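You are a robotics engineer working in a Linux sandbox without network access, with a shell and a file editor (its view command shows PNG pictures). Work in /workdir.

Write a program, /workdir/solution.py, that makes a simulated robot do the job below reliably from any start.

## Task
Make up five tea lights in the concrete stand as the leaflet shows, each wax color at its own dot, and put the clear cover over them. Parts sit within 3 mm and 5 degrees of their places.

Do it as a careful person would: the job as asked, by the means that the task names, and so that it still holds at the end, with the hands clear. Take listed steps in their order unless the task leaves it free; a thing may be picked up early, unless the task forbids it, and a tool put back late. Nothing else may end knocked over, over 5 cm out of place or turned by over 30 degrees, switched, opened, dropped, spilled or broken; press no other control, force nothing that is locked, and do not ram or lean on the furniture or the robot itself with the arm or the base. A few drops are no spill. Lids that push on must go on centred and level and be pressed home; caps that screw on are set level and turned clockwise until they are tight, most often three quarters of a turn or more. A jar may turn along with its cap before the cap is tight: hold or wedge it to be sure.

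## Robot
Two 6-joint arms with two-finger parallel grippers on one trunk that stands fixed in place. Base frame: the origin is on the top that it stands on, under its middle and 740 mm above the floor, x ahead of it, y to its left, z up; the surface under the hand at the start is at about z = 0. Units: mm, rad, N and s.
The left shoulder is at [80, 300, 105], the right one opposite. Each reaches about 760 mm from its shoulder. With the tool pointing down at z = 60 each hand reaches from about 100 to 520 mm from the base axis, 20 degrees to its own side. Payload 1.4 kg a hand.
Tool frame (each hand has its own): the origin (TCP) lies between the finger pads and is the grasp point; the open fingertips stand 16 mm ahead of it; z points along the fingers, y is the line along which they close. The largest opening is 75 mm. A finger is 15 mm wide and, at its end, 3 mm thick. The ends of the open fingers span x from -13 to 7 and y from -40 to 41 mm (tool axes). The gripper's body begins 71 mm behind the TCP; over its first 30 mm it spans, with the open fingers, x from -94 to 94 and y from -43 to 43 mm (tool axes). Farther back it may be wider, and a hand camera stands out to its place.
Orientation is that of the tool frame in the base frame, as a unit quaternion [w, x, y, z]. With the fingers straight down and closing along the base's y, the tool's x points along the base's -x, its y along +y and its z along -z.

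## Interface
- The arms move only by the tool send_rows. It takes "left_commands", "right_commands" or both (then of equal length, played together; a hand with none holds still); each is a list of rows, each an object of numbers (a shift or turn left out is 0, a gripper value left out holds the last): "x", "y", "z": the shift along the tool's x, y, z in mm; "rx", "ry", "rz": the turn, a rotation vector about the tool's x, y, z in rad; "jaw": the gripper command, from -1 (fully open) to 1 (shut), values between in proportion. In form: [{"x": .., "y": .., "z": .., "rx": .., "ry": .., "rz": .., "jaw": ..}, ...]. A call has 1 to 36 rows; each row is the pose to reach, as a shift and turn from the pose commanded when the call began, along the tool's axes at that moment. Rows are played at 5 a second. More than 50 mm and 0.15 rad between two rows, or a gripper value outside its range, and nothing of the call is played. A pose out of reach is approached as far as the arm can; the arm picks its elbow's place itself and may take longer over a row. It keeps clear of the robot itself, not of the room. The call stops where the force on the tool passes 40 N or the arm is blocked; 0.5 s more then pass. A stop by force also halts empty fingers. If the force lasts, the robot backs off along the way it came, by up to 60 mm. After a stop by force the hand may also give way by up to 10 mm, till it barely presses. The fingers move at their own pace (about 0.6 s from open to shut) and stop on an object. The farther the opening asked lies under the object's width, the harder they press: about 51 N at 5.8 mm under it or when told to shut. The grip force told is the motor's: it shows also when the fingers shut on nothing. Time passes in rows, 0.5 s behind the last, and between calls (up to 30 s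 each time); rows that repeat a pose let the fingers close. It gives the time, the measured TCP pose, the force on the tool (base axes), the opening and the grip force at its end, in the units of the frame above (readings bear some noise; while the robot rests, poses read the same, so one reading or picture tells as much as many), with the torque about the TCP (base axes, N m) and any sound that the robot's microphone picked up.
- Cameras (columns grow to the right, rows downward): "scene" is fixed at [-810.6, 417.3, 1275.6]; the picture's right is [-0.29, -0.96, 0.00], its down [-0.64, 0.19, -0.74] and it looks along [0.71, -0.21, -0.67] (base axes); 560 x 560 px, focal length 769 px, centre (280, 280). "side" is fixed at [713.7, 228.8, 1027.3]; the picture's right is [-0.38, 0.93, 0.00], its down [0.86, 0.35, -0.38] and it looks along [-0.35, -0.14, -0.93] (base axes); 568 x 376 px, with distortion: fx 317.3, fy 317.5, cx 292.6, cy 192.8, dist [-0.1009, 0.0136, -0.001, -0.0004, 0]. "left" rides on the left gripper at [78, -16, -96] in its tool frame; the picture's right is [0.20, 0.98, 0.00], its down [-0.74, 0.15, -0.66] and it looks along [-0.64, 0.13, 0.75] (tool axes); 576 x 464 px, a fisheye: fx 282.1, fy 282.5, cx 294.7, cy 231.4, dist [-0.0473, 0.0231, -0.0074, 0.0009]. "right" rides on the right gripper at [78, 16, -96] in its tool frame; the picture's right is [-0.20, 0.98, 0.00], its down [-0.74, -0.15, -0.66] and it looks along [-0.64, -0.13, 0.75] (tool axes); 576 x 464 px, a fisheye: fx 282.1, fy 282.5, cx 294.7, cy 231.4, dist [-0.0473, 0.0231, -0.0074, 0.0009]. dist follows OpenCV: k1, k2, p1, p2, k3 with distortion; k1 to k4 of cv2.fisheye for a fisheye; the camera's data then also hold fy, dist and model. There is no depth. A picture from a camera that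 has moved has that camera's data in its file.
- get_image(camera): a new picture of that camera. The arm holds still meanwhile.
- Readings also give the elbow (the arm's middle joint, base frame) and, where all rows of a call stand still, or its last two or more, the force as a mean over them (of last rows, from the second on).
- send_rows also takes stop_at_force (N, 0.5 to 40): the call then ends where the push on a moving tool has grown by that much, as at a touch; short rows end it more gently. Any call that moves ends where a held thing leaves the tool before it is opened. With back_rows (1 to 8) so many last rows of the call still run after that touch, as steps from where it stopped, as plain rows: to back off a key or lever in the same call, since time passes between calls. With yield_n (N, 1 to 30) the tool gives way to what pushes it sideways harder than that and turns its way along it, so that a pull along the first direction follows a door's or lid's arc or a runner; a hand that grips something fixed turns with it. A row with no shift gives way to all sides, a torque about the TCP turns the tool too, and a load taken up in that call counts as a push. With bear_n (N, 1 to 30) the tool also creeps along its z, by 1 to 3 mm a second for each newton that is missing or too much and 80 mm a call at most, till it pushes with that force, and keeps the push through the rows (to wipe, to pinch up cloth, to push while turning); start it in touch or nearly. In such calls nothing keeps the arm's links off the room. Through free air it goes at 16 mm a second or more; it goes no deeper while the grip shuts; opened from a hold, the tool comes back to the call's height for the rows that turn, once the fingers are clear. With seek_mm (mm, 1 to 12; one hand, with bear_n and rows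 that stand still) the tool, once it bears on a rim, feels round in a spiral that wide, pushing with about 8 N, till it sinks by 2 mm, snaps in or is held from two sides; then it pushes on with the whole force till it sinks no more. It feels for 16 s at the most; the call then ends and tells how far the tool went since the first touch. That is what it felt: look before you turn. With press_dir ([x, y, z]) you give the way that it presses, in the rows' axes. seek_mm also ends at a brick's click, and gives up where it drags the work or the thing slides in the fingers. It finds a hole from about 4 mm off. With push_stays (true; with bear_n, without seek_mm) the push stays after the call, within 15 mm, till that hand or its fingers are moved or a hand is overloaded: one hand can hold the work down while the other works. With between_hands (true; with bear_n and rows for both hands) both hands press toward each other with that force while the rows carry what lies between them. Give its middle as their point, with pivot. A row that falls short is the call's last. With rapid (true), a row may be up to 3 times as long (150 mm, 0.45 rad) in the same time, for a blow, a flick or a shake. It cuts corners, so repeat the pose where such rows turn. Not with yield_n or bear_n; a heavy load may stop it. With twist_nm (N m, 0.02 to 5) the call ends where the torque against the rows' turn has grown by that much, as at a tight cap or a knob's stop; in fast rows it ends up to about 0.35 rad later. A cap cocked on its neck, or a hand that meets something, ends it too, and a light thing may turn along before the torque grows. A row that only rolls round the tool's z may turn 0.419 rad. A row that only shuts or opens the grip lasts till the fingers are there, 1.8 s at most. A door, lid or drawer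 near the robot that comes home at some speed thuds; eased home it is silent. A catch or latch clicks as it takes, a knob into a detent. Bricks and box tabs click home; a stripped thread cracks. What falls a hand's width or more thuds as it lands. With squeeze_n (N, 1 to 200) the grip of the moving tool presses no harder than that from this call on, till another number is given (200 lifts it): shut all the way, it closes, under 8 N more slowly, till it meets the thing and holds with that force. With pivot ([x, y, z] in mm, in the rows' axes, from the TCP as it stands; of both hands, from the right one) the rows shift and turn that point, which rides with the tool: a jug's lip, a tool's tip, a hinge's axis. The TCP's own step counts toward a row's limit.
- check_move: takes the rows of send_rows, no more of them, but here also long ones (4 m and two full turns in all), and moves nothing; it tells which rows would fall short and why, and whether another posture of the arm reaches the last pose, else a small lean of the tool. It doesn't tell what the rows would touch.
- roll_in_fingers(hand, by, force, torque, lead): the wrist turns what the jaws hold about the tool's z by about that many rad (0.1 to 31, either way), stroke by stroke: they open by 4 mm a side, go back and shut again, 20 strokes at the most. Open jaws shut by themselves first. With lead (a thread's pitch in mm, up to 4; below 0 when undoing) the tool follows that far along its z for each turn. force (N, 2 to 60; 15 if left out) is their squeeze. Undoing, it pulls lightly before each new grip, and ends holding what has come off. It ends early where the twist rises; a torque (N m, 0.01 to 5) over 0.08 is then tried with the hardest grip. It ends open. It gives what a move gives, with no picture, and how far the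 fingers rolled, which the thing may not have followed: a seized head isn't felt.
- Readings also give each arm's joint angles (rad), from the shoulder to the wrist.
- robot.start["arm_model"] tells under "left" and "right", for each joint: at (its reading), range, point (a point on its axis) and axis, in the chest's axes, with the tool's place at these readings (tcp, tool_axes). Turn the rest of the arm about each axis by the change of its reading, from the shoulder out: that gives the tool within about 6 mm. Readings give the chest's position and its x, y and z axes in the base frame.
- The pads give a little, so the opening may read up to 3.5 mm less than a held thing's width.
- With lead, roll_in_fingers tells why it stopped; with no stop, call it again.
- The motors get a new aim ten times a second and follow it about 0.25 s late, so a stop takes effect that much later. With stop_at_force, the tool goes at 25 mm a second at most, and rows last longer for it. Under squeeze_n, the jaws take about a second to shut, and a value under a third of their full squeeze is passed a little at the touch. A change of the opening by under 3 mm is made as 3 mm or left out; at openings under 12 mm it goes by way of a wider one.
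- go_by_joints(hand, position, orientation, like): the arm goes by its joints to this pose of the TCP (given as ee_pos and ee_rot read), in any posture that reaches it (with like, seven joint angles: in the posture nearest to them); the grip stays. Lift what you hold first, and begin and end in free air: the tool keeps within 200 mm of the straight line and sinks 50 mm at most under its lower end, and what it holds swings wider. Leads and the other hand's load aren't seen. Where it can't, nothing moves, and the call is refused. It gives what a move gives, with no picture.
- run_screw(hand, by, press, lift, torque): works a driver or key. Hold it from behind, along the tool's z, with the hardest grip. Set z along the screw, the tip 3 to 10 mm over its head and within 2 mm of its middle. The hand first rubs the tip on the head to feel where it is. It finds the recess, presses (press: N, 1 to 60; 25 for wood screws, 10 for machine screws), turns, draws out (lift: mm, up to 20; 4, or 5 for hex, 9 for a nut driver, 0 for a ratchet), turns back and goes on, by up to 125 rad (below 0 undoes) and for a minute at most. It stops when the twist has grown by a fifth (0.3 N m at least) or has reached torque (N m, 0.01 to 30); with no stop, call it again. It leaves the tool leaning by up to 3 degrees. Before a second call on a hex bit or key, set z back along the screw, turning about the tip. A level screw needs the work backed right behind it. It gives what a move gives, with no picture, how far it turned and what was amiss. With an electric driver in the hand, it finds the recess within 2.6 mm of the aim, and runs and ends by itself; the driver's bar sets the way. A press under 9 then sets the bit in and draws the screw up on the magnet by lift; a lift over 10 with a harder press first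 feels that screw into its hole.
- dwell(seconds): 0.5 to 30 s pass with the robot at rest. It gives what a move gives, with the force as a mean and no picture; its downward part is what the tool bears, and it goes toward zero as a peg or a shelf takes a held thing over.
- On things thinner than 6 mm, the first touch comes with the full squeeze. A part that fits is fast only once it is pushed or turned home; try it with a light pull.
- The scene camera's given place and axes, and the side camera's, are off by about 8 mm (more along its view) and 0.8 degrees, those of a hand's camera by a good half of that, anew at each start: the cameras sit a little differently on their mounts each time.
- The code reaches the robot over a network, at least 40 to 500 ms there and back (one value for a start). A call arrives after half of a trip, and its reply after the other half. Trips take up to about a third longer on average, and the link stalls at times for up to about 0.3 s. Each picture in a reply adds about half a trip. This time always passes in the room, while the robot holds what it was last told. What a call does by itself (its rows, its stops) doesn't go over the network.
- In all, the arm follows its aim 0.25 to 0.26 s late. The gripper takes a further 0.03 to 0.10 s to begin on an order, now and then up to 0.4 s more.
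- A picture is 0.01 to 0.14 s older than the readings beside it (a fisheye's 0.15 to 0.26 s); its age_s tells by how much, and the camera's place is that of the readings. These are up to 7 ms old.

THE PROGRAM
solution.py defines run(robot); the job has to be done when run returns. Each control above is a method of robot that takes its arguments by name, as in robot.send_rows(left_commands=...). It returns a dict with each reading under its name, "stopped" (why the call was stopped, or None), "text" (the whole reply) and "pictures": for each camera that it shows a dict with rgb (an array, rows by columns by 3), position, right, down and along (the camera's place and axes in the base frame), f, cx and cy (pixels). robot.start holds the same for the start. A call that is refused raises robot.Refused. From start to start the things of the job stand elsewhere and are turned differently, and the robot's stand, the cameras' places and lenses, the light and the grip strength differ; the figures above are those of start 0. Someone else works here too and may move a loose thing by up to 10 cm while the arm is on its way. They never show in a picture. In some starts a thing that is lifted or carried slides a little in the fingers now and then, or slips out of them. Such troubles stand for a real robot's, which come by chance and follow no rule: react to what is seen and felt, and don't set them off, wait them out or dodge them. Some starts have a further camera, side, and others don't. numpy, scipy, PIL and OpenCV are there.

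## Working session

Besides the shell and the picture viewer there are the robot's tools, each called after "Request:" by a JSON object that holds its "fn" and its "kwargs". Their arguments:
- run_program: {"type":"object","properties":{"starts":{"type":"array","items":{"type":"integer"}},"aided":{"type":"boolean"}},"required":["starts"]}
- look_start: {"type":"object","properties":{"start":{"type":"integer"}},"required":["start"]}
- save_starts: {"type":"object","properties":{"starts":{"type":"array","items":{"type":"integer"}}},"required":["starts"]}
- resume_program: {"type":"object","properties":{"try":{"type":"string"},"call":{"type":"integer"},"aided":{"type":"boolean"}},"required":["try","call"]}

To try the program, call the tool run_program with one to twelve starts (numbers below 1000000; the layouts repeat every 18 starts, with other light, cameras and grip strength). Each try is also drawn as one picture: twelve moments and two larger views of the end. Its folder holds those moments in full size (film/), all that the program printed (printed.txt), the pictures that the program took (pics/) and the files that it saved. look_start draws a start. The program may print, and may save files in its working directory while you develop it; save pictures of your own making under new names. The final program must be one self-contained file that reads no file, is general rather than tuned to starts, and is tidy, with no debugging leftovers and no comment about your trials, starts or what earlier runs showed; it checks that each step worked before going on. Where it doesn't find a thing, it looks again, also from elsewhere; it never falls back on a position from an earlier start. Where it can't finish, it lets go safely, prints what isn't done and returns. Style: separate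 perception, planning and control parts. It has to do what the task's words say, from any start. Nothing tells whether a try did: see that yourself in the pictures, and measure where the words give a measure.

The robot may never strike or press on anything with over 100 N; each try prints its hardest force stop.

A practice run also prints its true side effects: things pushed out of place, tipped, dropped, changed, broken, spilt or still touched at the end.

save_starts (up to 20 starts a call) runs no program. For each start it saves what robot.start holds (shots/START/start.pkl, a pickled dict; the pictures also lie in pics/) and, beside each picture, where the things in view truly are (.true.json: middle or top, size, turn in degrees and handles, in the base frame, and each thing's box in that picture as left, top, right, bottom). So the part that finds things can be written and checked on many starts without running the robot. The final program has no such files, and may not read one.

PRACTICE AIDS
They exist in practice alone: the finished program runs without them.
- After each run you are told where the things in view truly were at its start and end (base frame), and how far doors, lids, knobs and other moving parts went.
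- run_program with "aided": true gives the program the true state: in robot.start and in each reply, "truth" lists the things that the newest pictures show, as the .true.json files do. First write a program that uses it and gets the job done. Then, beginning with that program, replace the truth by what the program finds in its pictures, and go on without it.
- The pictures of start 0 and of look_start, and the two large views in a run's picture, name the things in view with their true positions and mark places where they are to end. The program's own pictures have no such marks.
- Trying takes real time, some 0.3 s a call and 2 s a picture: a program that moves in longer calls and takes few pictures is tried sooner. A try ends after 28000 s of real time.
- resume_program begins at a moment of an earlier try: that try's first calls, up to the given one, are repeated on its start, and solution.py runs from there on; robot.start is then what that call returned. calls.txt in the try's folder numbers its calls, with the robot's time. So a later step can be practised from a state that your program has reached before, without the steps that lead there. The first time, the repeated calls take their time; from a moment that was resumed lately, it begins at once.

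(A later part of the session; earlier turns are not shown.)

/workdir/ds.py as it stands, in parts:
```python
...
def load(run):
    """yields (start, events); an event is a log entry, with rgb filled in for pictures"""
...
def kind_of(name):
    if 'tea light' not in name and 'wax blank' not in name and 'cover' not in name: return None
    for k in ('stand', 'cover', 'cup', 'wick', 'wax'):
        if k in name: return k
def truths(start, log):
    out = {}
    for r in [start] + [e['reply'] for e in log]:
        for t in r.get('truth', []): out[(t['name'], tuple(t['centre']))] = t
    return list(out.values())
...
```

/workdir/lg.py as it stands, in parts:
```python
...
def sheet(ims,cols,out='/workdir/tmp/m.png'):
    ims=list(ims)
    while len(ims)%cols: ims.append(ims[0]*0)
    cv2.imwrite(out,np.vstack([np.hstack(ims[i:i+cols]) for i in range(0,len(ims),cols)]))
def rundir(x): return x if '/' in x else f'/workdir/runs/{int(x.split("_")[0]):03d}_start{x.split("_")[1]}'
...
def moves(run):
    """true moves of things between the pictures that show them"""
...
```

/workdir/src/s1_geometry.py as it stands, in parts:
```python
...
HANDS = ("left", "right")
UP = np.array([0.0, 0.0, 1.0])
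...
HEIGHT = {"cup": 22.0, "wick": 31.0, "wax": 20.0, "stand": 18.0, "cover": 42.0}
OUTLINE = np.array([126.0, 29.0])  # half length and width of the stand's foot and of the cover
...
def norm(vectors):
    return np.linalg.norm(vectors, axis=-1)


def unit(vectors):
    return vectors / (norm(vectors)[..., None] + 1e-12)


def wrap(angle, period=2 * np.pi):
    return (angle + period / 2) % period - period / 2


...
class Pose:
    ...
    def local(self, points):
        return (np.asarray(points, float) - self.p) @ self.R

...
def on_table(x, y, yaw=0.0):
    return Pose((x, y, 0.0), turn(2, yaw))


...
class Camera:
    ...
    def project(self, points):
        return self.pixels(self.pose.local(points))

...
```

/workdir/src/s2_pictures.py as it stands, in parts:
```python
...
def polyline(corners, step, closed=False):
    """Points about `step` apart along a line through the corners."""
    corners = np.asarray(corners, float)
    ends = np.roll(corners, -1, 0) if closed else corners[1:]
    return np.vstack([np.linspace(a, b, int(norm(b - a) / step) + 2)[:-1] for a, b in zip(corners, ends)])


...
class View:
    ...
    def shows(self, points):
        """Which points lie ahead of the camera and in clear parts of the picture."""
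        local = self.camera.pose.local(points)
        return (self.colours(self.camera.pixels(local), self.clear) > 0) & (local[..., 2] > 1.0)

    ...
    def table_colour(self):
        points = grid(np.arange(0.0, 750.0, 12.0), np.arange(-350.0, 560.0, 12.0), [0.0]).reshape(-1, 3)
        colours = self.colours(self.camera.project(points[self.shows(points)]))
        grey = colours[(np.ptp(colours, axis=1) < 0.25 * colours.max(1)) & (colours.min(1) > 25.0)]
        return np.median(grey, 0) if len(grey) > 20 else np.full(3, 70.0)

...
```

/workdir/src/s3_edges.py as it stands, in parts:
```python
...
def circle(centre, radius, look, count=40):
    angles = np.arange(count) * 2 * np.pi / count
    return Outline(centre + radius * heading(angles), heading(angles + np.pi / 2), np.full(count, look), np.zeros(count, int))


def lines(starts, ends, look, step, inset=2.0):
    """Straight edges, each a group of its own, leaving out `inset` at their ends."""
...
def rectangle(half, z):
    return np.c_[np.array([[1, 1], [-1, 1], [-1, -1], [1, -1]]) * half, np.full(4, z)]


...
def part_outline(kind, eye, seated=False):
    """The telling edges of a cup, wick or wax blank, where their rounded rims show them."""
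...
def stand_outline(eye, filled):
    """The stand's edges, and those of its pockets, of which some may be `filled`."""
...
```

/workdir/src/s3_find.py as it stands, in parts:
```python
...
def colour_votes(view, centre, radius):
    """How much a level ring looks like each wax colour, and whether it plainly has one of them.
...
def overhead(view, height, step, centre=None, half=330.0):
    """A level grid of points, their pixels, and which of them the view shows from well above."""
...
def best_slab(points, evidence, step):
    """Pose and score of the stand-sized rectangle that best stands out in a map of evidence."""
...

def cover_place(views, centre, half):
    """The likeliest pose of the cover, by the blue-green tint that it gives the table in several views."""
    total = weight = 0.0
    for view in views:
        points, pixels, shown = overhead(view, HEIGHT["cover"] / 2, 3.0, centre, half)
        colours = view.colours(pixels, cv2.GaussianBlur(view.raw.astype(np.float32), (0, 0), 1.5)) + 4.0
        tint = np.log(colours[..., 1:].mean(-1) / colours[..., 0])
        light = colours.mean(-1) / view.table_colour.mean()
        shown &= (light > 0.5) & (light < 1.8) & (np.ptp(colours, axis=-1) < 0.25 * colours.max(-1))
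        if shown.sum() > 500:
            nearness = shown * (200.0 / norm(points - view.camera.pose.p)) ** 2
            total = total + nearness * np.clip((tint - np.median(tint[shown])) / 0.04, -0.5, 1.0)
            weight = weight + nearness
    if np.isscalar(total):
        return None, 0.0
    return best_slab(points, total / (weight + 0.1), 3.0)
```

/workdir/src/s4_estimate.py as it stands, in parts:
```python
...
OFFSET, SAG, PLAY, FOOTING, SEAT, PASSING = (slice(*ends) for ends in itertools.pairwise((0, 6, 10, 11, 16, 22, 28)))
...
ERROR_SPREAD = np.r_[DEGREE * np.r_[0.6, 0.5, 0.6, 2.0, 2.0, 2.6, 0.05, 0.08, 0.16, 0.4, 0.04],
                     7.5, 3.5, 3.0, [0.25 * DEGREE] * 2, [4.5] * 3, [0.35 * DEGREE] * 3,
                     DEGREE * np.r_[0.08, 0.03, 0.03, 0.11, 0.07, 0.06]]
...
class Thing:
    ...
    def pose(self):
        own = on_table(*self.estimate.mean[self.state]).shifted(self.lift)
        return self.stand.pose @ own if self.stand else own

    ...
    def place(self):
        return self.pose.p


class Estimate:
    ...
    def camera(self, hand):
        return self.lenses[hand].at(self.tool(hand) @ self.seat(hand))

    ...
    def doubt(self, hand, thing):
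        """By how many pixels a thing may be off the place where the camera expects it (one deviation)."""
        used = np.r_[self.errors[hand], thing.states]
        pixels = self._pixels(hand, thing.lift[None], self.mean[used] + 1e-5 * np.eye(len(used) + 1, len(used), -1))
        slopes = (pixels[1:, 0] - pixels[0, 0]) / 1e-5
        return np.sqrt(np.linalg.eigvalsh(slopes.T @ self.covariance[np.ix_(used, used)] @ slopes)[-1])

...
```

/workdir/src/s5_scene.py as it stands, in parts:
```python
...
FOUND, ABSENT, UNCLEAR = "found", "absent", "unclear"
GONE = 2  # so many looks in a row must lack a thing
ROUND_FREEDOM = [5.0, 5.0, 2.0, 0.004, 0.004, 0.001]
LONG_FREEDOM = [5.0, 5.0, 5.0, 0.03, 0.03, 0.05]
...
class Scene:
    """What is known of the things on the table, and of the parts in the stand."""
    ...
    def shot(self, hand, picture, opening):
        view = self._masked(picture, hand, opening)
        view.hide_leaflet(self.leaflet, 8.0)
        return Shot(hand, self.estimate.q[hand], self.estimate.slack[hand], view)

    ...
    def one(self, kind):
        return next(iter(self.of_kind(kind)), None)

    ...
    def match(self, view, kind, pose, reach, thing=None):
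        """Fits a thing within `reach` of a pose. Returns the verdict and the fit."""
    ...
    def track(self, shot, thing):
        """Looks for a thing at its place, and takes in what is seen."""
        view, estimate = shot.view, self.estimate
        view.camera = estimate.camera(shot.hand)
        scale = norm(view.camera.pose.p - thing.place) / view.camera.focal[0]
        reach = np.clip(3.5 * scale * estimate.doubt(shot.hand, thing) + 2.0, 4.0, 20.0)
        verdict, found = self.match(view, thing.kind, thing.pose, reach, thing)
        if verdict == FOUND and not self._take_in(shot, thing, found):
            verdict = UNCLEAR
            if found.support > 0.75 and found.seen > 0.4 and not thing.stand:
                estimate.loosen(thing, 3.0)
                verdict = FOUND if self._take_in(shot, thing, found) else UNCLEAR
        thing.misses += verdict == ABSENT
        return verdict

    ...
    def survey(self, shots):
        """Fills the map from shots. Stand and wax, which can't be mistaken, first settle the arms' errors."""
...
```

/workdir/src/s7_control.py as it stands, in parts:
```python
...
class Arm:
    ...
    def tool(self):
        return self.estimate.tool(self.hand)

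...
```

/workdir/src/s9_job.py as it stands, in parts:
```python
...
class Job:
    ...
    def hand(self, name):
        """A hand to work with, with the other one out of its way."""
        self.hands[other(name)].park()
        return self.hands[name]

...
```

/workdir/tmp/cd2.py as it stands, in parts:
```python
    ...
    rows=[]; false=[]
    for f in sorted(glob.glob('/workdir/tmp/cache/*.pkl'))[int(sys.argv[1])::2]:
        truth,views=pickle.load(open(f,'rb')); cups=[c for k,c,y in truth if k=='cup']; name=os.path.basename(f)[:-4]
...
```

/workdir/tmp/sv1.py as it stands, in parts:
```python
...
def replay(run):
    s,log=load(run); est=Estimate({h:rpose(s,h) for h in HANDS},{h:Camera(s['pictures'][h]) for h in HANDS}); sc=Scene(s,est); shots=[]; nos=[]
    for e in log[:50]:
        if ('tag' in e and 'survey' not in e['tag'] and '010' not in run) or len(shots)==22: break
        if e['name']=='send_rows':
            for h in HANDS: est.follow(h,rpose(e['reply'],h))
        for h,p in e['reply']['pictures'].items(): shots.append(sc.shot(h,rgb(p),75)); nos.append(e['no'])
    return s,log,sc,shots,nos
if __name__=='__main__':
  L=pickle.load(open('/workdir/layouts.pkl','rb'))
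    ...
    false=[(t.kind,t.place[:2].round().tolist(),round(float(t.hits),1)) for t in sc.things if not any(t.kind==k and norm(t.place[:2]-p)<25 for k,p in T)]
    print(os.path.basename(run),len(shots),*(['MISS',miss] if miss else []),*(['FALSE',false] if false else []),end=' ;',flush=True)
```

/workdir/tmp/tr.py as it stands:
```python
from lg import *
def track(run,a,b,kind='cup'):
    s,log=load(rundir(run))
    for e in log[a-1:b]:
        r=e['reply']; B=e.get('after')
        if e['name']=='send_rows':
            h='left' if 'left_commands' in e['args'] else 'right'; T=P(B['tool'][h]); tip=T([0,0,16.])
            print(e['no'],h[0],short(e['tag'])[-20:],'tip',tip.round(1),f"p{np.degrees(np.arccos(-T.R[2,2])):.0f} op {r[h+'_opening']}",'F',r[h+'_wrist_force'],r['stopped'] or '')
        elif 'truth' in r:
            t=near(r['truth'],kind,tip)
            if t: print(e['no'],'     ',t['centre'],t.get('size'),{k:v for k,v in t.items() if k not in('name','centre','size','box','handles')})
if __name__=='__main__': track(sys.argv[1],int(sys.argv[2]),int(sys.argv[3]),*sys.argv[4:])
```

```bash
cd /workdir && cat > tmp/sv2.py <<'EOF'
from sv1 import *
run=rundir(sys.argv[1]); s,log,sc,shots,nos=replay(run); print(list(moves(run))[:3])
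N={id(sh):n for sh,n in zip(shots,nos)}; ti=Scene._take_in
def spy(self,shot,thing,found):
    b=thing.place.copy(); t0=self.estimate.tool(shot.hand).p; ok=ti(self,shot,thing,found); d=norm(self.estimate.tool(shot.hand).p-t0)
    if d>3 or not ok: print(N[id(shot)],shot.hand[0],thing.kind,ok,b.round(),thing.place.round(),'tool moved',d.round(1),f'seen {found.seen:.2f} sup {found.support:.2f}')
    return ok
Scene._take_in=spy; sc.survey(shots)
print([(t['name'][:8],t['centre'][:2]) for t in truths(s,log[:nos[-1]]) if 'stand' in t['name']], sc.one('stand').place)
EOF
python3 tmp/sv2.py 13_5 | cut -c1-400
```

```text
[(5, {'name': 'tea light wick', 'centre': [111.0, -17.0, 16.0], 'size': [14.0, 14.0, 31.0], 'yaw': 39.0, 'tilt': 0, 'foot_top_z': [0.0, 31.0]})]
3 l stand True [310. 140.   0.] [304. 155.   0.] tool moved 10.5 seen 0.68 sup 0.89
5 l stand True [304. 155.   0.] [301. 161.   0.] tool moved 3.9 seen 0.74 sup 0.98
34 r wax True [ 247. -118.    0.] [261. -96.   0.] tool moved 15.9 seen 1.00 sup 0.90
38 r wax True [263. -95.   0.] [262. -95.   0.] tool moved 5.0 seen 1.00 sup 0.98
7 l cover False [348. 124.   0.] [348. 124.   0.] tool moved 0.0 seen 0.68 sup 0.84
7 l cover False [348. 124.   0.] [348. 124.   0.] tool moved 0.0 seen 0.68 sup 0.84
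17 l cover False [348. 124.   0.] [348. 124.   0.] tool moved 0.0 seen 0.67 sup 0.78
17 l cover False [348. 124.   0.] [348. 124.   0.] tool moved 0.0 seen 0.67 sup 0.78
38 r cover True [348. 124.   0.] [338. 125.   0.] tool moved 13.5 seen 0.42 sup 0.76
[('concrete', [316.0, 163.0])] [297.66 163.3    0.  ]
```

```bash
cd /workdir && cat > tmp/sv3.py <<'EOF'
from sv1 import *
def draw(sc,shot,label,scale=1.):
    v=shot.view; v.camera=sc.estimate.camera(shot.hand); im=cv2.resize(v.raw[...,::-1],None,fx=scale,fy=scale); eye=v.camera.pose.p
    for t in sc.things:
        T=t.pose; k=t.kind
        o=stand_outline(T.local(eye),sc.filled) if k=='stand' else lines(np.roll(rectangle(OUTLINE,42),1,0),rectangle(OUTLINE,42),0,4.) if k=='cover' else part_outline(k,T.local(eye))
        pts=T(o.points); pts=pts[v.camera.pose.local(pts)[:,2]>0]
        for q in v.camera.project(pts): cv2.circle(im,tuple(np.round((q+.5)*scale-.5).astype(int)),0,(0,255,0),-1)
    cv2.putText(im,label,(3,14),0,.5,(0,255,255)); return im
if __name__=='__main__':
    run=rundir(sys.argv[1]); s,log,sc,shots,nos=replay(run); sc.survey(shots); want=list(map(int,sys.argv[2:]))
    sheet([draw(sc,sh,str(n)) for sh,n in zip(sc.replay(shots),nos) if n in want],3)
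    print([(t['name'][:6],t['centre'][:2],t['yaw']) for t in truths(s,log[:nos[-1]]) if kind_of(t['name']) in('stand','cover')],[(t.kind,t.place.round(),np.degrees(t.pose.yaw).round()) for t in sc.things if t.kind in('stand','cover')],nos)
EOF
python3 tmp/sv3.py 13_5 3 5 7 17 34 38
```

```text
[('concre', [316.0, 163.0], 48.0), ('clear ', [360.0, 86.0], -135.0)] [('stand', array([298., 163.,   0.]), np.float64(48.0)), ('cover', array([338., 125.,   0.]), np.float64(46.0))] [3, 5, 7, 9, 11, 13, 15, 17, 19, 21, 23, 25, 27, 29, 31, 34, 36, 38, 40]
```

View /workdir/tmp/m.png

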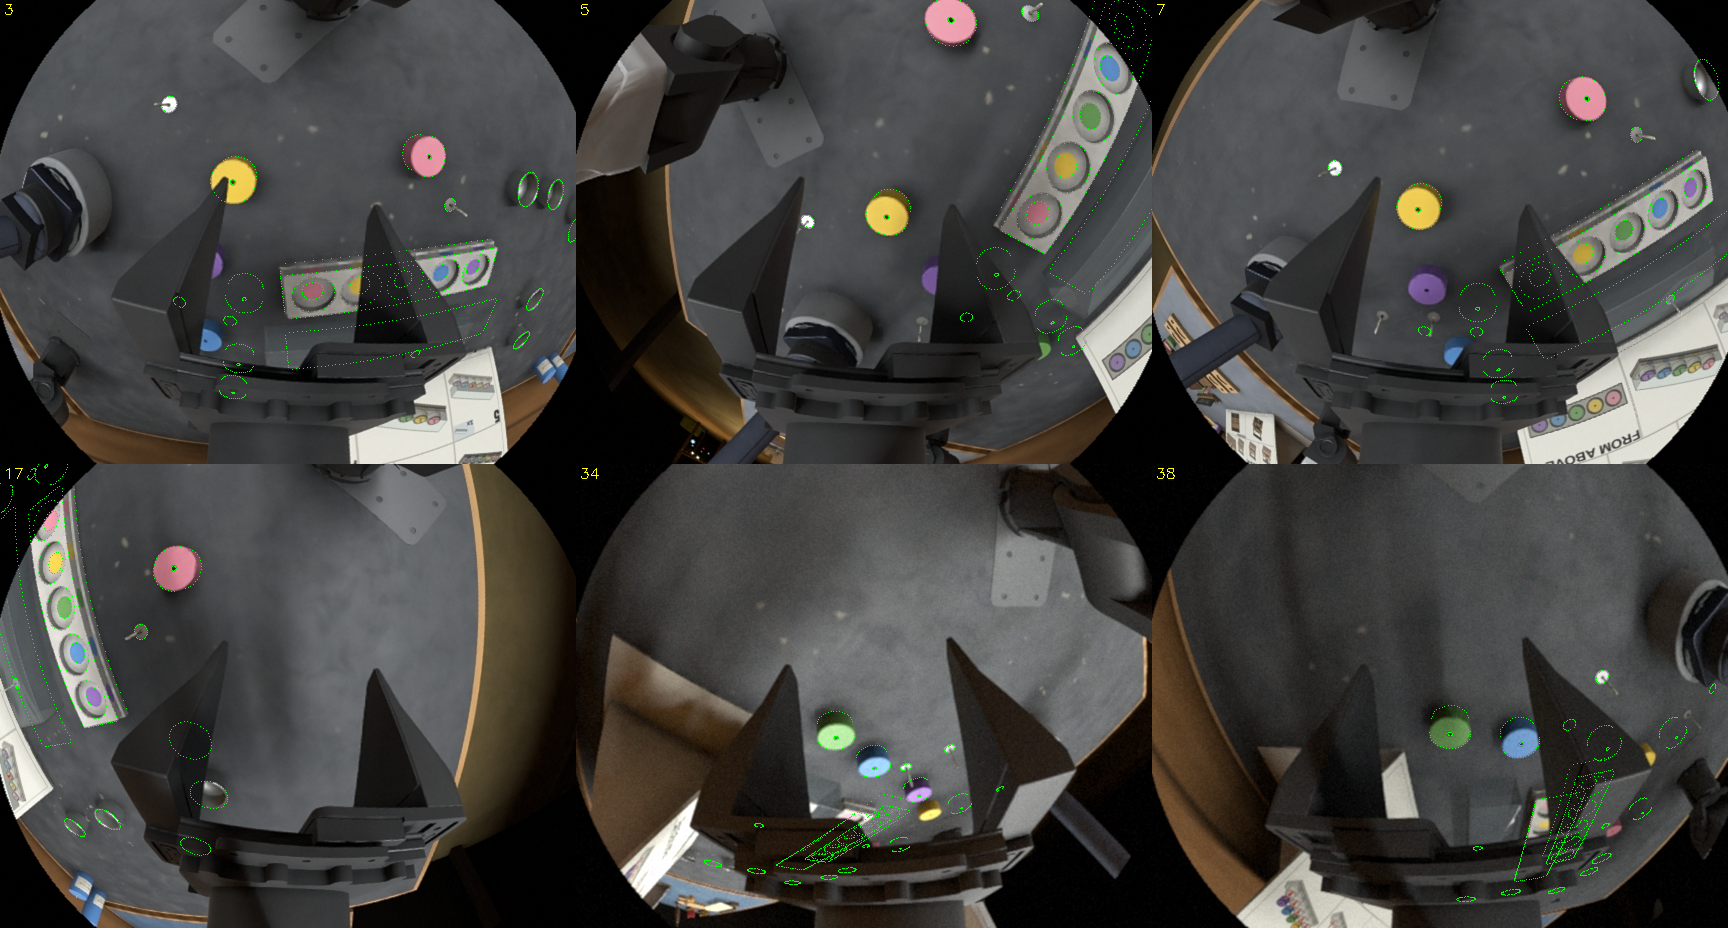

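```bash
cd /workdir && python3 - <<'EOF'
p='src/s5_scene.py'; s=open(p).read()
s=s.replace('''        reach = np.clip(3.5 * scale * estimate.doubt(shot.hand, thing) + 2.0, 4.0, 20.0)
        verdict, found = self.match(view, thing.kind, thing.pose, reach, thing)
''','''        reach = np.clip(3.5 * scale * estimate.doubt(shot.hand, thing) + 2.0, 4.0, WIDEST[thing.kind])
        verdict, found = self.match(view, thing.kind, thing.pose, reach, thing)
        if verdict == FOUND and thing.votes.any() and reach > 12.0:
            votes = colour_votes(view, found.pose(HEIGHT["wax"] * UP), 10.0)[0]
            verdict = FOUND if unit(votes) @ unit(thing.votes) > 0.7 else UNCLEAR
''')
s=s.replace('''ROUND_FREEDOM =''','''WIDEST = {"cup": 18.0, "wick": 20.0, "wax": 45.0, "stand": 36.0, "cover": 14.0}  # how far off a thing is still known again
ROUND_FREEDOM =''')
open(p,'w').write(s)
p='tmp/sv1.py'; s=open(p).read()
s=s.replace("print(os.path.basename(run),len(shots),","E=[sc.estimate.mean[sc.estimate.errors[h]] for h in HANDS]; ix=[sc.estimate.errors[h][FOOTING][0] for h in HANDS]; C=sc.estimate.covariance[np.ix_(ix,ix)]; sd=np.sqrt(C[0,0]+C[1,1]-2*C[0,1])\n    print(os.path.basename(run)[1:].replace('start',''),f'dx {E[0][FOOTING][0]-E[1][FOOTING][0]:.0f}~{sd:.0f} dy {E[0][FOOTING][1]-E[1][FOOTING][1]:.0f}',")
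open(p,'w').write(s)
EOF
time (OMP_NUM_THREADS=1 python3 tmp/sv1.py 0 011 013 014 015 016 > tmp/a0.txt & OMP_NUM_THREADS=1 python3 tmp/sv1.py 1 011 013 014 015 016 > tmp/a1.txt; wait); cat tmp/a0.txt tmp/a1.txt
```

```text
11_13 dx -3~4 dy -3 ;11_3 dx -2~4 dy -2 ;13_13 dx -3~4 dy -2 ;13_2 dx 0~4 dy -1 MISS [('cover', [461, 120])] FALSE [('cover', [438.0, 135.0], 0.9)] ;13_5 dx 27~4 dy -2 MISS [('cup', [491.0, 445.0]), ('cover', [360.0, 86.0])] FALSE [('cup', [502.0, 420.0], 0.6), ('cover', [344.0, 107.0], 0.4)] ;14_0 dx 15~4 dy 3 ;14_12 dx 1~4 dy 7 FALSE [('cover', [467.0, 114.0], 0.8)] ;15_18 dx 9~4 dy 4 ;16_24 dx 16~4 dy 4 FALSE [('cover', [455.0, -197.0], 1.4)] ;16_47 dx 23~4 dy 1 ;11_2 dx 1~4 dy -1 MISS [('cover', [461, 120])] FALSE [('cover', [436.0, 138.0], 0.0)] ;11_9 dx -10~4 dy 3 MISS [('cup', [403.0, 312.0]), ('wax', [80.0, -83.0])] ;13_16 dx 1~4 dy 8 FALSE [('cover', [448.0, 81.0], 1.5)] ;13_3 dx -2~4 dy -2 ;13_9 dx -8~4 dy 4 MISS [('cover', [512, 129])] FALSE [('cover', [491.0, 156.0], 0.4)] ;14_11 dx 22~4 dy 0 ;14_3 dx -3~4 dy -2 ;15_29 dx 18~4 dy 1 ;16_36 dx 11~4 dy 2 ;
real	2m19.676s
user	4m22.563s
sys	0m5.108s
```

```bash
cd /workdir && rm tmp/cache/013_start5.pkl tmp/cache/016* && sed -i 's/7.5, 3.5, 3.0, \[0.25/9.0, 3.5, 3.0, [0.25/' src/s4_estimate.py && sed -i 's/"cover": 14.0}  # how far/"cover": 20.0}  # how far/' src/s5_scene.py && (OMP_NUM_THREADS=1 python3 tmp/cd1.py 0 & OMP_NUM_THREADS=1 python3 tmp/cd1.py 1; wait) >/dev/null; cat > tmp/cv1.py <<'EOF'
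from lg import *
ims=[]
for f in sorted(glob.glob('/workdir/tmp/cache/*.pkl')):
    truth,views=pickle.load(open(f,'rb')); c=[t for t in truth if t[0]=='cover']; name=os.path.basename(f)[1:-4].replace('start','')
    pose,score=cover_place([v for n,v in views],np.array([380.,80,0]),520.)
    if not c: print(name,'?',round(score,2),end='; '); continue
    T=on_table(*c[0][1][:2],c[0][2]); st=[t for t in truth if t[0]=='stand'][0][1]; l=T.local(pose.p)*np.sign(T.local(st)[1])
    print(name,f'{score:.2f} along {l[0]:.0f} toward {l[1]:.0f} yaw {np.degrees(wrap(pose.yaw-T.yaw,np.pi)):.0f} gap {abs(T.local(st)[1]):.0f}',end='; ')
    if name in('13_2','13_9','13_5'):
        pts=T(polyline(rectangle(OUTLINE,42),10.,True)); sc=[(v.shows(pts).mean()/norm(v.camera.pose.p-T.p),n,v) for n,v in views]
        for s_,n,v in sorted(sc,key=lambda a:-a[0])[:3]:
            im=np.clip(v.raw[...,::-1]*1.6,0,255).astype(np.uint8).copy()
            for q in v.camera.project(T(np.vstack([rectangle(OUTLINE,42),rectangle(OUTLINE,0)]))): cv2.circle(im,tuple(q.round().astype(int)),2,(0,0,255),-1)
            cv2.putText(im,f'{name}#{n}',(3,14),0,.5,(0,255,255)); ims.append(im)
sheet(ims,3)
EOF
python3 tmp/cv1.py
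```

```text
10_0 0.50 along -1 toward 2 yaw 0 gap 97; 10_11 0.43 along -8 toward 4 yaw 2 gap 87; 10_16 ? 0.42; 10_17 0.40 along -5 toward 5 yaw -0 gap 118; 10_22 0.45 along -8 toward 16 yaw -3 gap 76; 10_3 0.46 along 1 toward 8 yaw -4 gap 153; 10_31 0.38 along 0 toward 17 yaw -1 gap 112; 10_5 0.45 along -1 toward 14 yaw 2 gap 86; 11_13 ? 0.39; 11_2 0.45 along 1 toward 28 yaw -2 gap 91; 11_3 0.47 along 2 toward 8 yaw -4 gap 153; 11_9 ? 0.49; 13_13 ? 0.38; 13_16 ? 0.36; 13_2 0.51 along 1 toward 30 yaw -3 gap 91; 13_3 0.47 along 2 toward 8 yaw -4 gap 153; 13_5 0.49 along 7 toward 21 yaw 3 gap 86; 13_9 ? 0.44; 14_0 0.51 along -0 toward -6 yaw -3 gap 97; 14_11 0.60 along -3 toward 4 yaw 2 gap 87; 14_12 ? 0.43; 14_3 0.47 along 1 toward 8 yaw -4 gap 153; 15_18 0.59 along -2 toward 6 yaw 3 gap 97; 15_29 0.46 along -10 toward 12 yaw 8 gap 87; 16_24 ? 0.44; 16_36 0.49 along 3 toward -0 yaw 3 gap 97; 16_47 0.49 along -12 toward 15 yaw 8 gap 87; 
```

View /workdir/tmp/m.png

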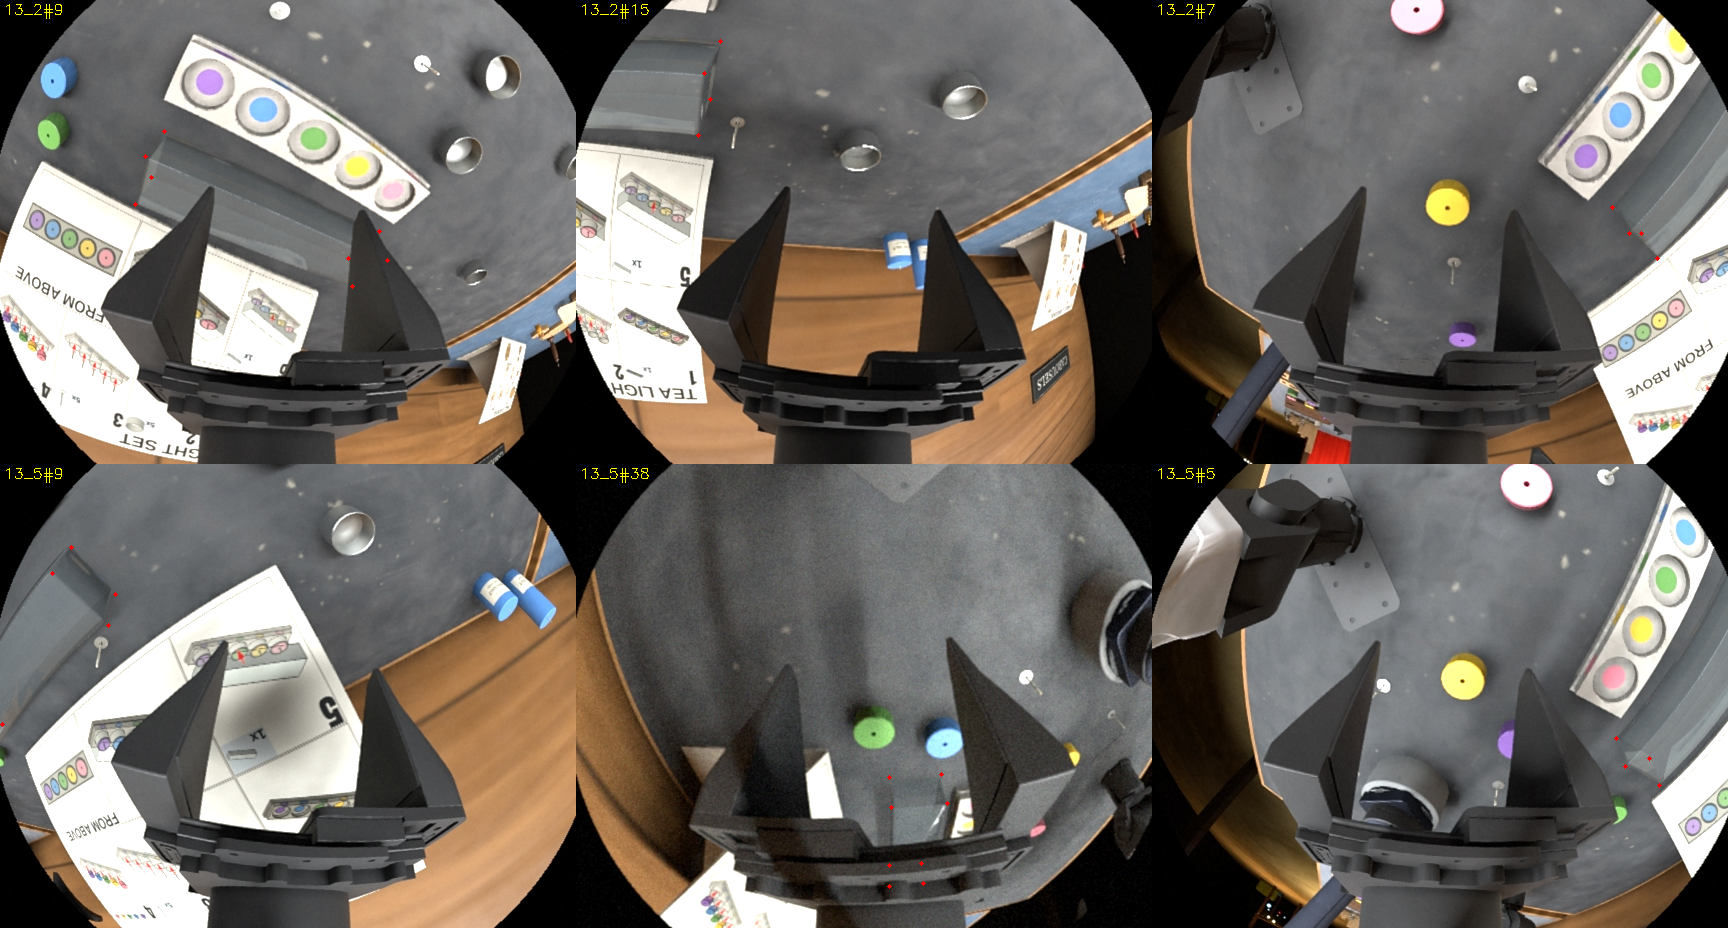

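```bash
cd /workdir && python3 - <<'EOF'
p='src/s3_find.py'; s=open(p).read()
a=s.index('def cover_place')
s=s[:a]+'''def cover_place(views, centre, half):
    """The likeliest pose of the cover, by the blue-green tint that it gives the table in several views.

    A place on its footprint has the tint behind it both at the height of its foot and at that of its top.
    """
    total = weight = 0.0
    for view in views:
        smooth, tints = cv2.GaussianBlur(view.raw.astype(np.float32), (0, 0), 1.5), []
        for height in (3.0, HEIGHT["cover"] - 3.0):
            points, pixels, shown = overhead(view, height, 3.0, centre, half)
            colours = view.colours(pixels, smooth) + 4.0
            tint, light = np.log(colours[..., 1:].mean(-1) / colours[..., 0]), colours.mean(-1) / view.table_colour.mean()
            shown &= (light > 0.5) & (light < 1.8) & (np.ptp(colours, axis=-1) < 0.25 * colours.max(-1))
            tints.append(np.where(shown, np.clip((tint - np.median(tint[shown] if shown.any() else 0.0)) / 0.04, -0.5, 1.0), np.inf))
        least = np.minimum(*tints)
        sure = np.where(np.isfinite(np.maximum(*tints)) | (least < 0.3), 1.0, 0.3 * np.isfinite(least))
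        nearness = sure * (200.0 / norm(points - view.camera.pose.p)) ** 2
        total, weight = total + nearness * np.minimum(least, 1.0), weight + nearness
    return best_slab(points, total / (weight + 0.1), 3.0) if views else (None, 0.0)
'''
open(p,'w').write(s)
EOF
sed -i "s/if name in('13_2','13_9','13_5'):/if 0:/; s/^sheet(ims,3)//" tmp/cv1.py; python3 tmp/cv1.py
```

```text
10_0 0.61 along 2 toward 2 yaw 0 gap 97; 10_11 0.59 along 1 toward 5 yaw 2 gap 87; 10_16 ? 0.35; 10_17 0.41 along -2 toward 5 yaw -0 gap 118; 10_22 0.42 along 1 toward 4 yaw -0 gap 76; 10_3 0.53 along 0 toward 2 yaw -1 gap 153; 10_31 0.30 along 0 toward 12 yaw 2 gap 112; 10_5 0.48 along 4 toward 2 yaw -1 gap 86; 11_13 ? 0.37; 11_2 0.26 along 1 toward 5 yaw 1 gap 91; 11_3 0.62 along 0 toward 2 yaw -1 gap 153; 11_9 ? 0.35; 13_13 ? 0.37; 13_16 ? 0.35; 13_2 0.27 along 0 toward 8 yaw -6 gap 91; 13_3 0.61 along 0 toward 2 yaw -1 gap 153; 13_5 0.43 along -3 toward 7 yaw -0 gap 86; 13_9 ? 0.29; 14_0 0.72 along 2 toward 0 yaw 0 gap 97; 14_11 0.72 along -2 toward -0 yaw -1 gap 87; 14_12 ? 0.44; 14_3 0.61 along 3 toward 2 yaw -1 gap 153; 15_18 0.66 along -0 toward 1 yaw 0 gap 97; 15_29 0.63 along -2 toward 4 yaw 2 gap 87; 16_24 ? 0.46; 16_36 0.76 along 2 toward 3 yaw 0 gap 97; 16_47 0.67 along -3 toward 1 yaw -1 gap 87; 
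```

```bash
cd /workdir && cat > tmp/cv2.py <<'EOF'
from lg import *
import s3_find
bs=s3_find.best_slab
def two(points,ev,step):
    p,s=bs(points,ev,step); l=np.abs(p.local(points)); m=(l[...,0]<160)&(l[...,1]<70); p2,s2=bs(points,ev*~m,step); print(f'{s:.2f}/{s2:.2f}',end=' '); return p,s
s3_find.best_slab=two
for f in sorted(glob.glob('/workdir/tmp/cache/*.pkl')):
    truth,views=pickle.load(open(f,'rb')); cover_place([v for n,v in views],np.array([380.,80,0]),520.)
EOF
python3 tmp/cv2.py; python3 tmp/tr.py 16_47 69 126 wax | grep -v "^[0-9]* [lr]" | awk '{print $1,$2,$3}' | tr '\n' ' '; python3 - <<'EOF'
from lg import *
s,log=load(rundir('16_47'))
for e in log:
    for t in e['reply'].get('truth',[]):
        if 'blue' in t['name']: print(e['no'],t['centre'][:2],end=' ')
EOF
```

```text
1 [594.0, 56.0] 2 [594.0, 56.0] 3 [594.0, 56.0] 4 [594.0, 56.0] 5 [594.0, 56.0] 6 [594.0, 56.0] 7 [594.0, 56.0] 8 [594.0, 56.0] 9 [594.0, 56.0] 10 [594.0, 56.0] 11 [594.0, 56.0] 12 [594.0, 56.0] 13 [594.0, 56.0] 14 [594.0, 56.0] 15 [594.0, 56.0] 16 [594.0, 56.0] 17 [594.0, 56.0] 18 [594.0, 56.0] 19 [594.0, 56.0] 20 [594.0, 56.0] 21 [594.0, 56.0] 22 [594.0, 56.0] 23 [594.0, 56.0] 24 [594.0, 56.0] 25 [594.0, 56.0] 26 [594.0, 56.0] 27 [594.0, 56.0] 28 [594.0, 56.0] 29 [594.0, 56.0] 30 [594.0, 56.0] 31 [594.0, 56.0] 32 [594.0, 56.0] 33 [594.0, 56.0] 34 [594.0, 56.0] 35 [594.0, 56.0] 36 [594.0, 56.0] 37 [594.0, 56.0] 38 [594.0, 56.0] 39 [594.0, 56.0] 40 [594.0, 56.0] 41 [594.0, 56.0] 42 [594.0, 56.0] 43 [594.0, 56.0] 44 [594.0, 56.0] 45 [594.0, 56.0] 46 [594.0, 56.0] 47 [594.0, 56.0] 48 [594.0, 56.0] 49 [594.0, 56.0] 50 [594.0, 56.0] 51 [594.0, 56.0] 52 [594.0, 56.0] 53 [594.0, 56.0] 54 [594.0, 56.0] 55 [594.0, 56.0] 56 [592.0, 57.0] 57 [592.0, 57.0] 58 [592.0, 57.0] 59 [592.0, 57.0] 60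 [592.0, 57.0] 61 [592.0, 57.0] 62 [592.0, 57.0] 63 [592.0, 57.0] 64 [592.0, 57.0] 65 [592.0, 57.0] 66 [592.0, 57.0] 67 [592.0, 57.0] 68 [592.0, 57.0] 69 [592.0, 57.0] 70 [592.0, 57.0] 71 [592.0, 57.0] 72 [592.0, 57.0] 73 [592.0, 57.0] 74 [592.0, 57.0] 75 [592.0, 57.0] 76 [592.0, 57.0] 77 [592.0, 57.0] 78 [592.0, 57.0] 79 [592.0, 57.0] 80 [592.0, 57.0] 81 [592.0, 57.0] 82 [592.0, 57.0] 83 [592.0, 57.0] 84 [592.0, 57.0] 85 [592.0, 57.0] 86 [592.0, 57.0] 87 [592.0, 57.0] 88 [592.0, 57.0] 89 [592.0, 57.0] 90 [592.0, 57.0] 91 [592.0, 57.0] 92 [592.0, 57.0] 93 [592.0, 57.0] 94 [592.0, 57.0] 95 [592.0, 57.0] 96 [592.0, 57.0] 97 [592.0, 57.0] 98 [592.0, 57.0] 99 [592.0, 57.0] 100 [592.0, 57.0] 101 [592.0, 57.0] 102 [592.0, 57.0] 103 [592.0, 57.0] 104 [592.0, 57.0] 105 [592.0, 57.0] 106 [592.0, 57.0] 106 [897.0, -402.0] 107 [592.0, 57.0] 107 [897.0, -402.0] 108 [592.0, 57.0] 108 [897.0, -402.0] 109 [592.0, 57.0] 109 [897.0, -402.0] 110 [592.0, 57.0] 110 [897.0, -402.0] 111 [592.0, 57.0] 111 [897.0, -402.0] 112 [592.0, 57.0] 112 [897.0, -402.0] 113 [592.0, 57.0] 113 [897.0, -402.0] 114 [592.0, 57.0] 114 [897.0, -402.0] 115 [592.0, 57.0] 115 [897.0, -402.0] 116 [592.0, 57.0] 116 [897.0, -402.0] 117 [592.0, 57.0] 117 [897.0, -402.0] 118 [592.0, 57.0] 118 [897.0, -402.0] 119 [592.0, 57.0] 119 [897.0, -402.0] 120 [592.0, 57.0] 121 [592.0, 57.0] 122 [592.0, 57.0] 123 [592.0, 57.0] 124 [592.0, 57.0] 125 [592.0, 57.0] 126 [592.0, 57.0] Traceback (most recent call last):
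  File "/workdir/tmp/cv2.py", line 1, in <module>
    from lg import *
  File "/workdir/lg.py", line 2, in <module>
    from ds import *
  File "/workdir/ds.py", line 4, in <module>
    import numpy as np, cv2
  File "/workdir/tmp/cv2.py", line 7, in <module>
    for f in sorted(glob.glob('/workdir/tmp/cache/*.pkl')):
                    ^^^^
NameError: name 'glob' is not defined. Did you forget to import 'glob'?
Traceback (most recent call last):
  File "/workdir/tmp/tr.py", line 1, in <module>
    from lg import *
  File "/workdir/lg.py", line 2, in <module>
    from ds import *
  File "/workdir/ds.py", line 4, in <module>
    import numpy as np, cv2
  File "/workdir/tmp/cv2.py", line 7, in <module>
    for f in sorted(glob.glob('/workdir/tmp/cache/*.pkl')):
                    ^^^^
NameError: name 'glob' is not defined. Did you forget to import 'glob'?
```

```bash
cd /workdir; rm -rf /workdir/tmp/cv2.py /workdir/tmp/__pycache__/cv2*; ls; ls tmp exp src bak; wc -l src/*
```

```text
ba0.py
ba1.py
bak
base.py
boxpose.py
build.py
calib0.py
crop.py
ds.py
exp
fake.py
fingerfit.py
kin0.py
lay.py
layouts.pkl
leaf0.py
lg.py
mont.py
pics
plotlay.py
rect.py
runs
shots
solution.py
src
start0
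tmp
bak:
c5
c6
c7
src_ctx3

exp:
dev.py
e1.py
e2.py
e3.py
e4.py
e5.py
e9.py
mini.py
rec.py

src:
s1_geometry.py
s2_pictures.py
s3_edges.py
s3_find.py
s4_estimate.py
s5_scene.py
s5_sight.py
s6_planning.py
s6_transfers.py
s7_control.py
s8_hand.py
s9_job.py

tmp:
a.png
a.txt
a0.txt
a1.txt
al1.py
b.png
b.txt
c.png
c1.png
c1.py
c2.png
c2.py
c3.py
cache
cal.pkl
cal.py
cd1.py
cd2.py
cd2_0.pkl
cd2_1.pkl
cd3.py
cd4.py
cup.png
cv1.py
f1.py
fr1.py
g1.py
g2.py
g3.py
g4.py
g5.py
h1.py
h2.py
hues.pkl
j1.py
j2.py
k1.py
l1.py
l2.py
l3.py
l4.py
l5.py
lay.png
ld1.py
lin.pkl
m.png
m1.png
ms1.py
o1
o2
obs.pkl
obs2.pkl
plot.py
plot_lay.py
r1.py
r2.py
rec.pkl
simscene.py
sv1.py
sv2.py
sv3.py
t1.py
t10.py
t11.py
t2.py
t3.py
t4.py
t5.py
t6.py
t7.py
t8.py
t9.py
tr.py
wick.png
   319 src/s1_geometry.py
   161 src/s2_pictures.py
   201 src/s3_edges.py
   147 src/s3_find.py
   179 src/s4_estimate.py
   333 src/s5_scene.py
    30 src/s5_sight.py
   161 src/s6_planning.py
   177 src/s6_transfers.py
   121 src/s7_control.py
   228 src/s8_hand.py
   123 src/s9_job.py
  2180 total
```

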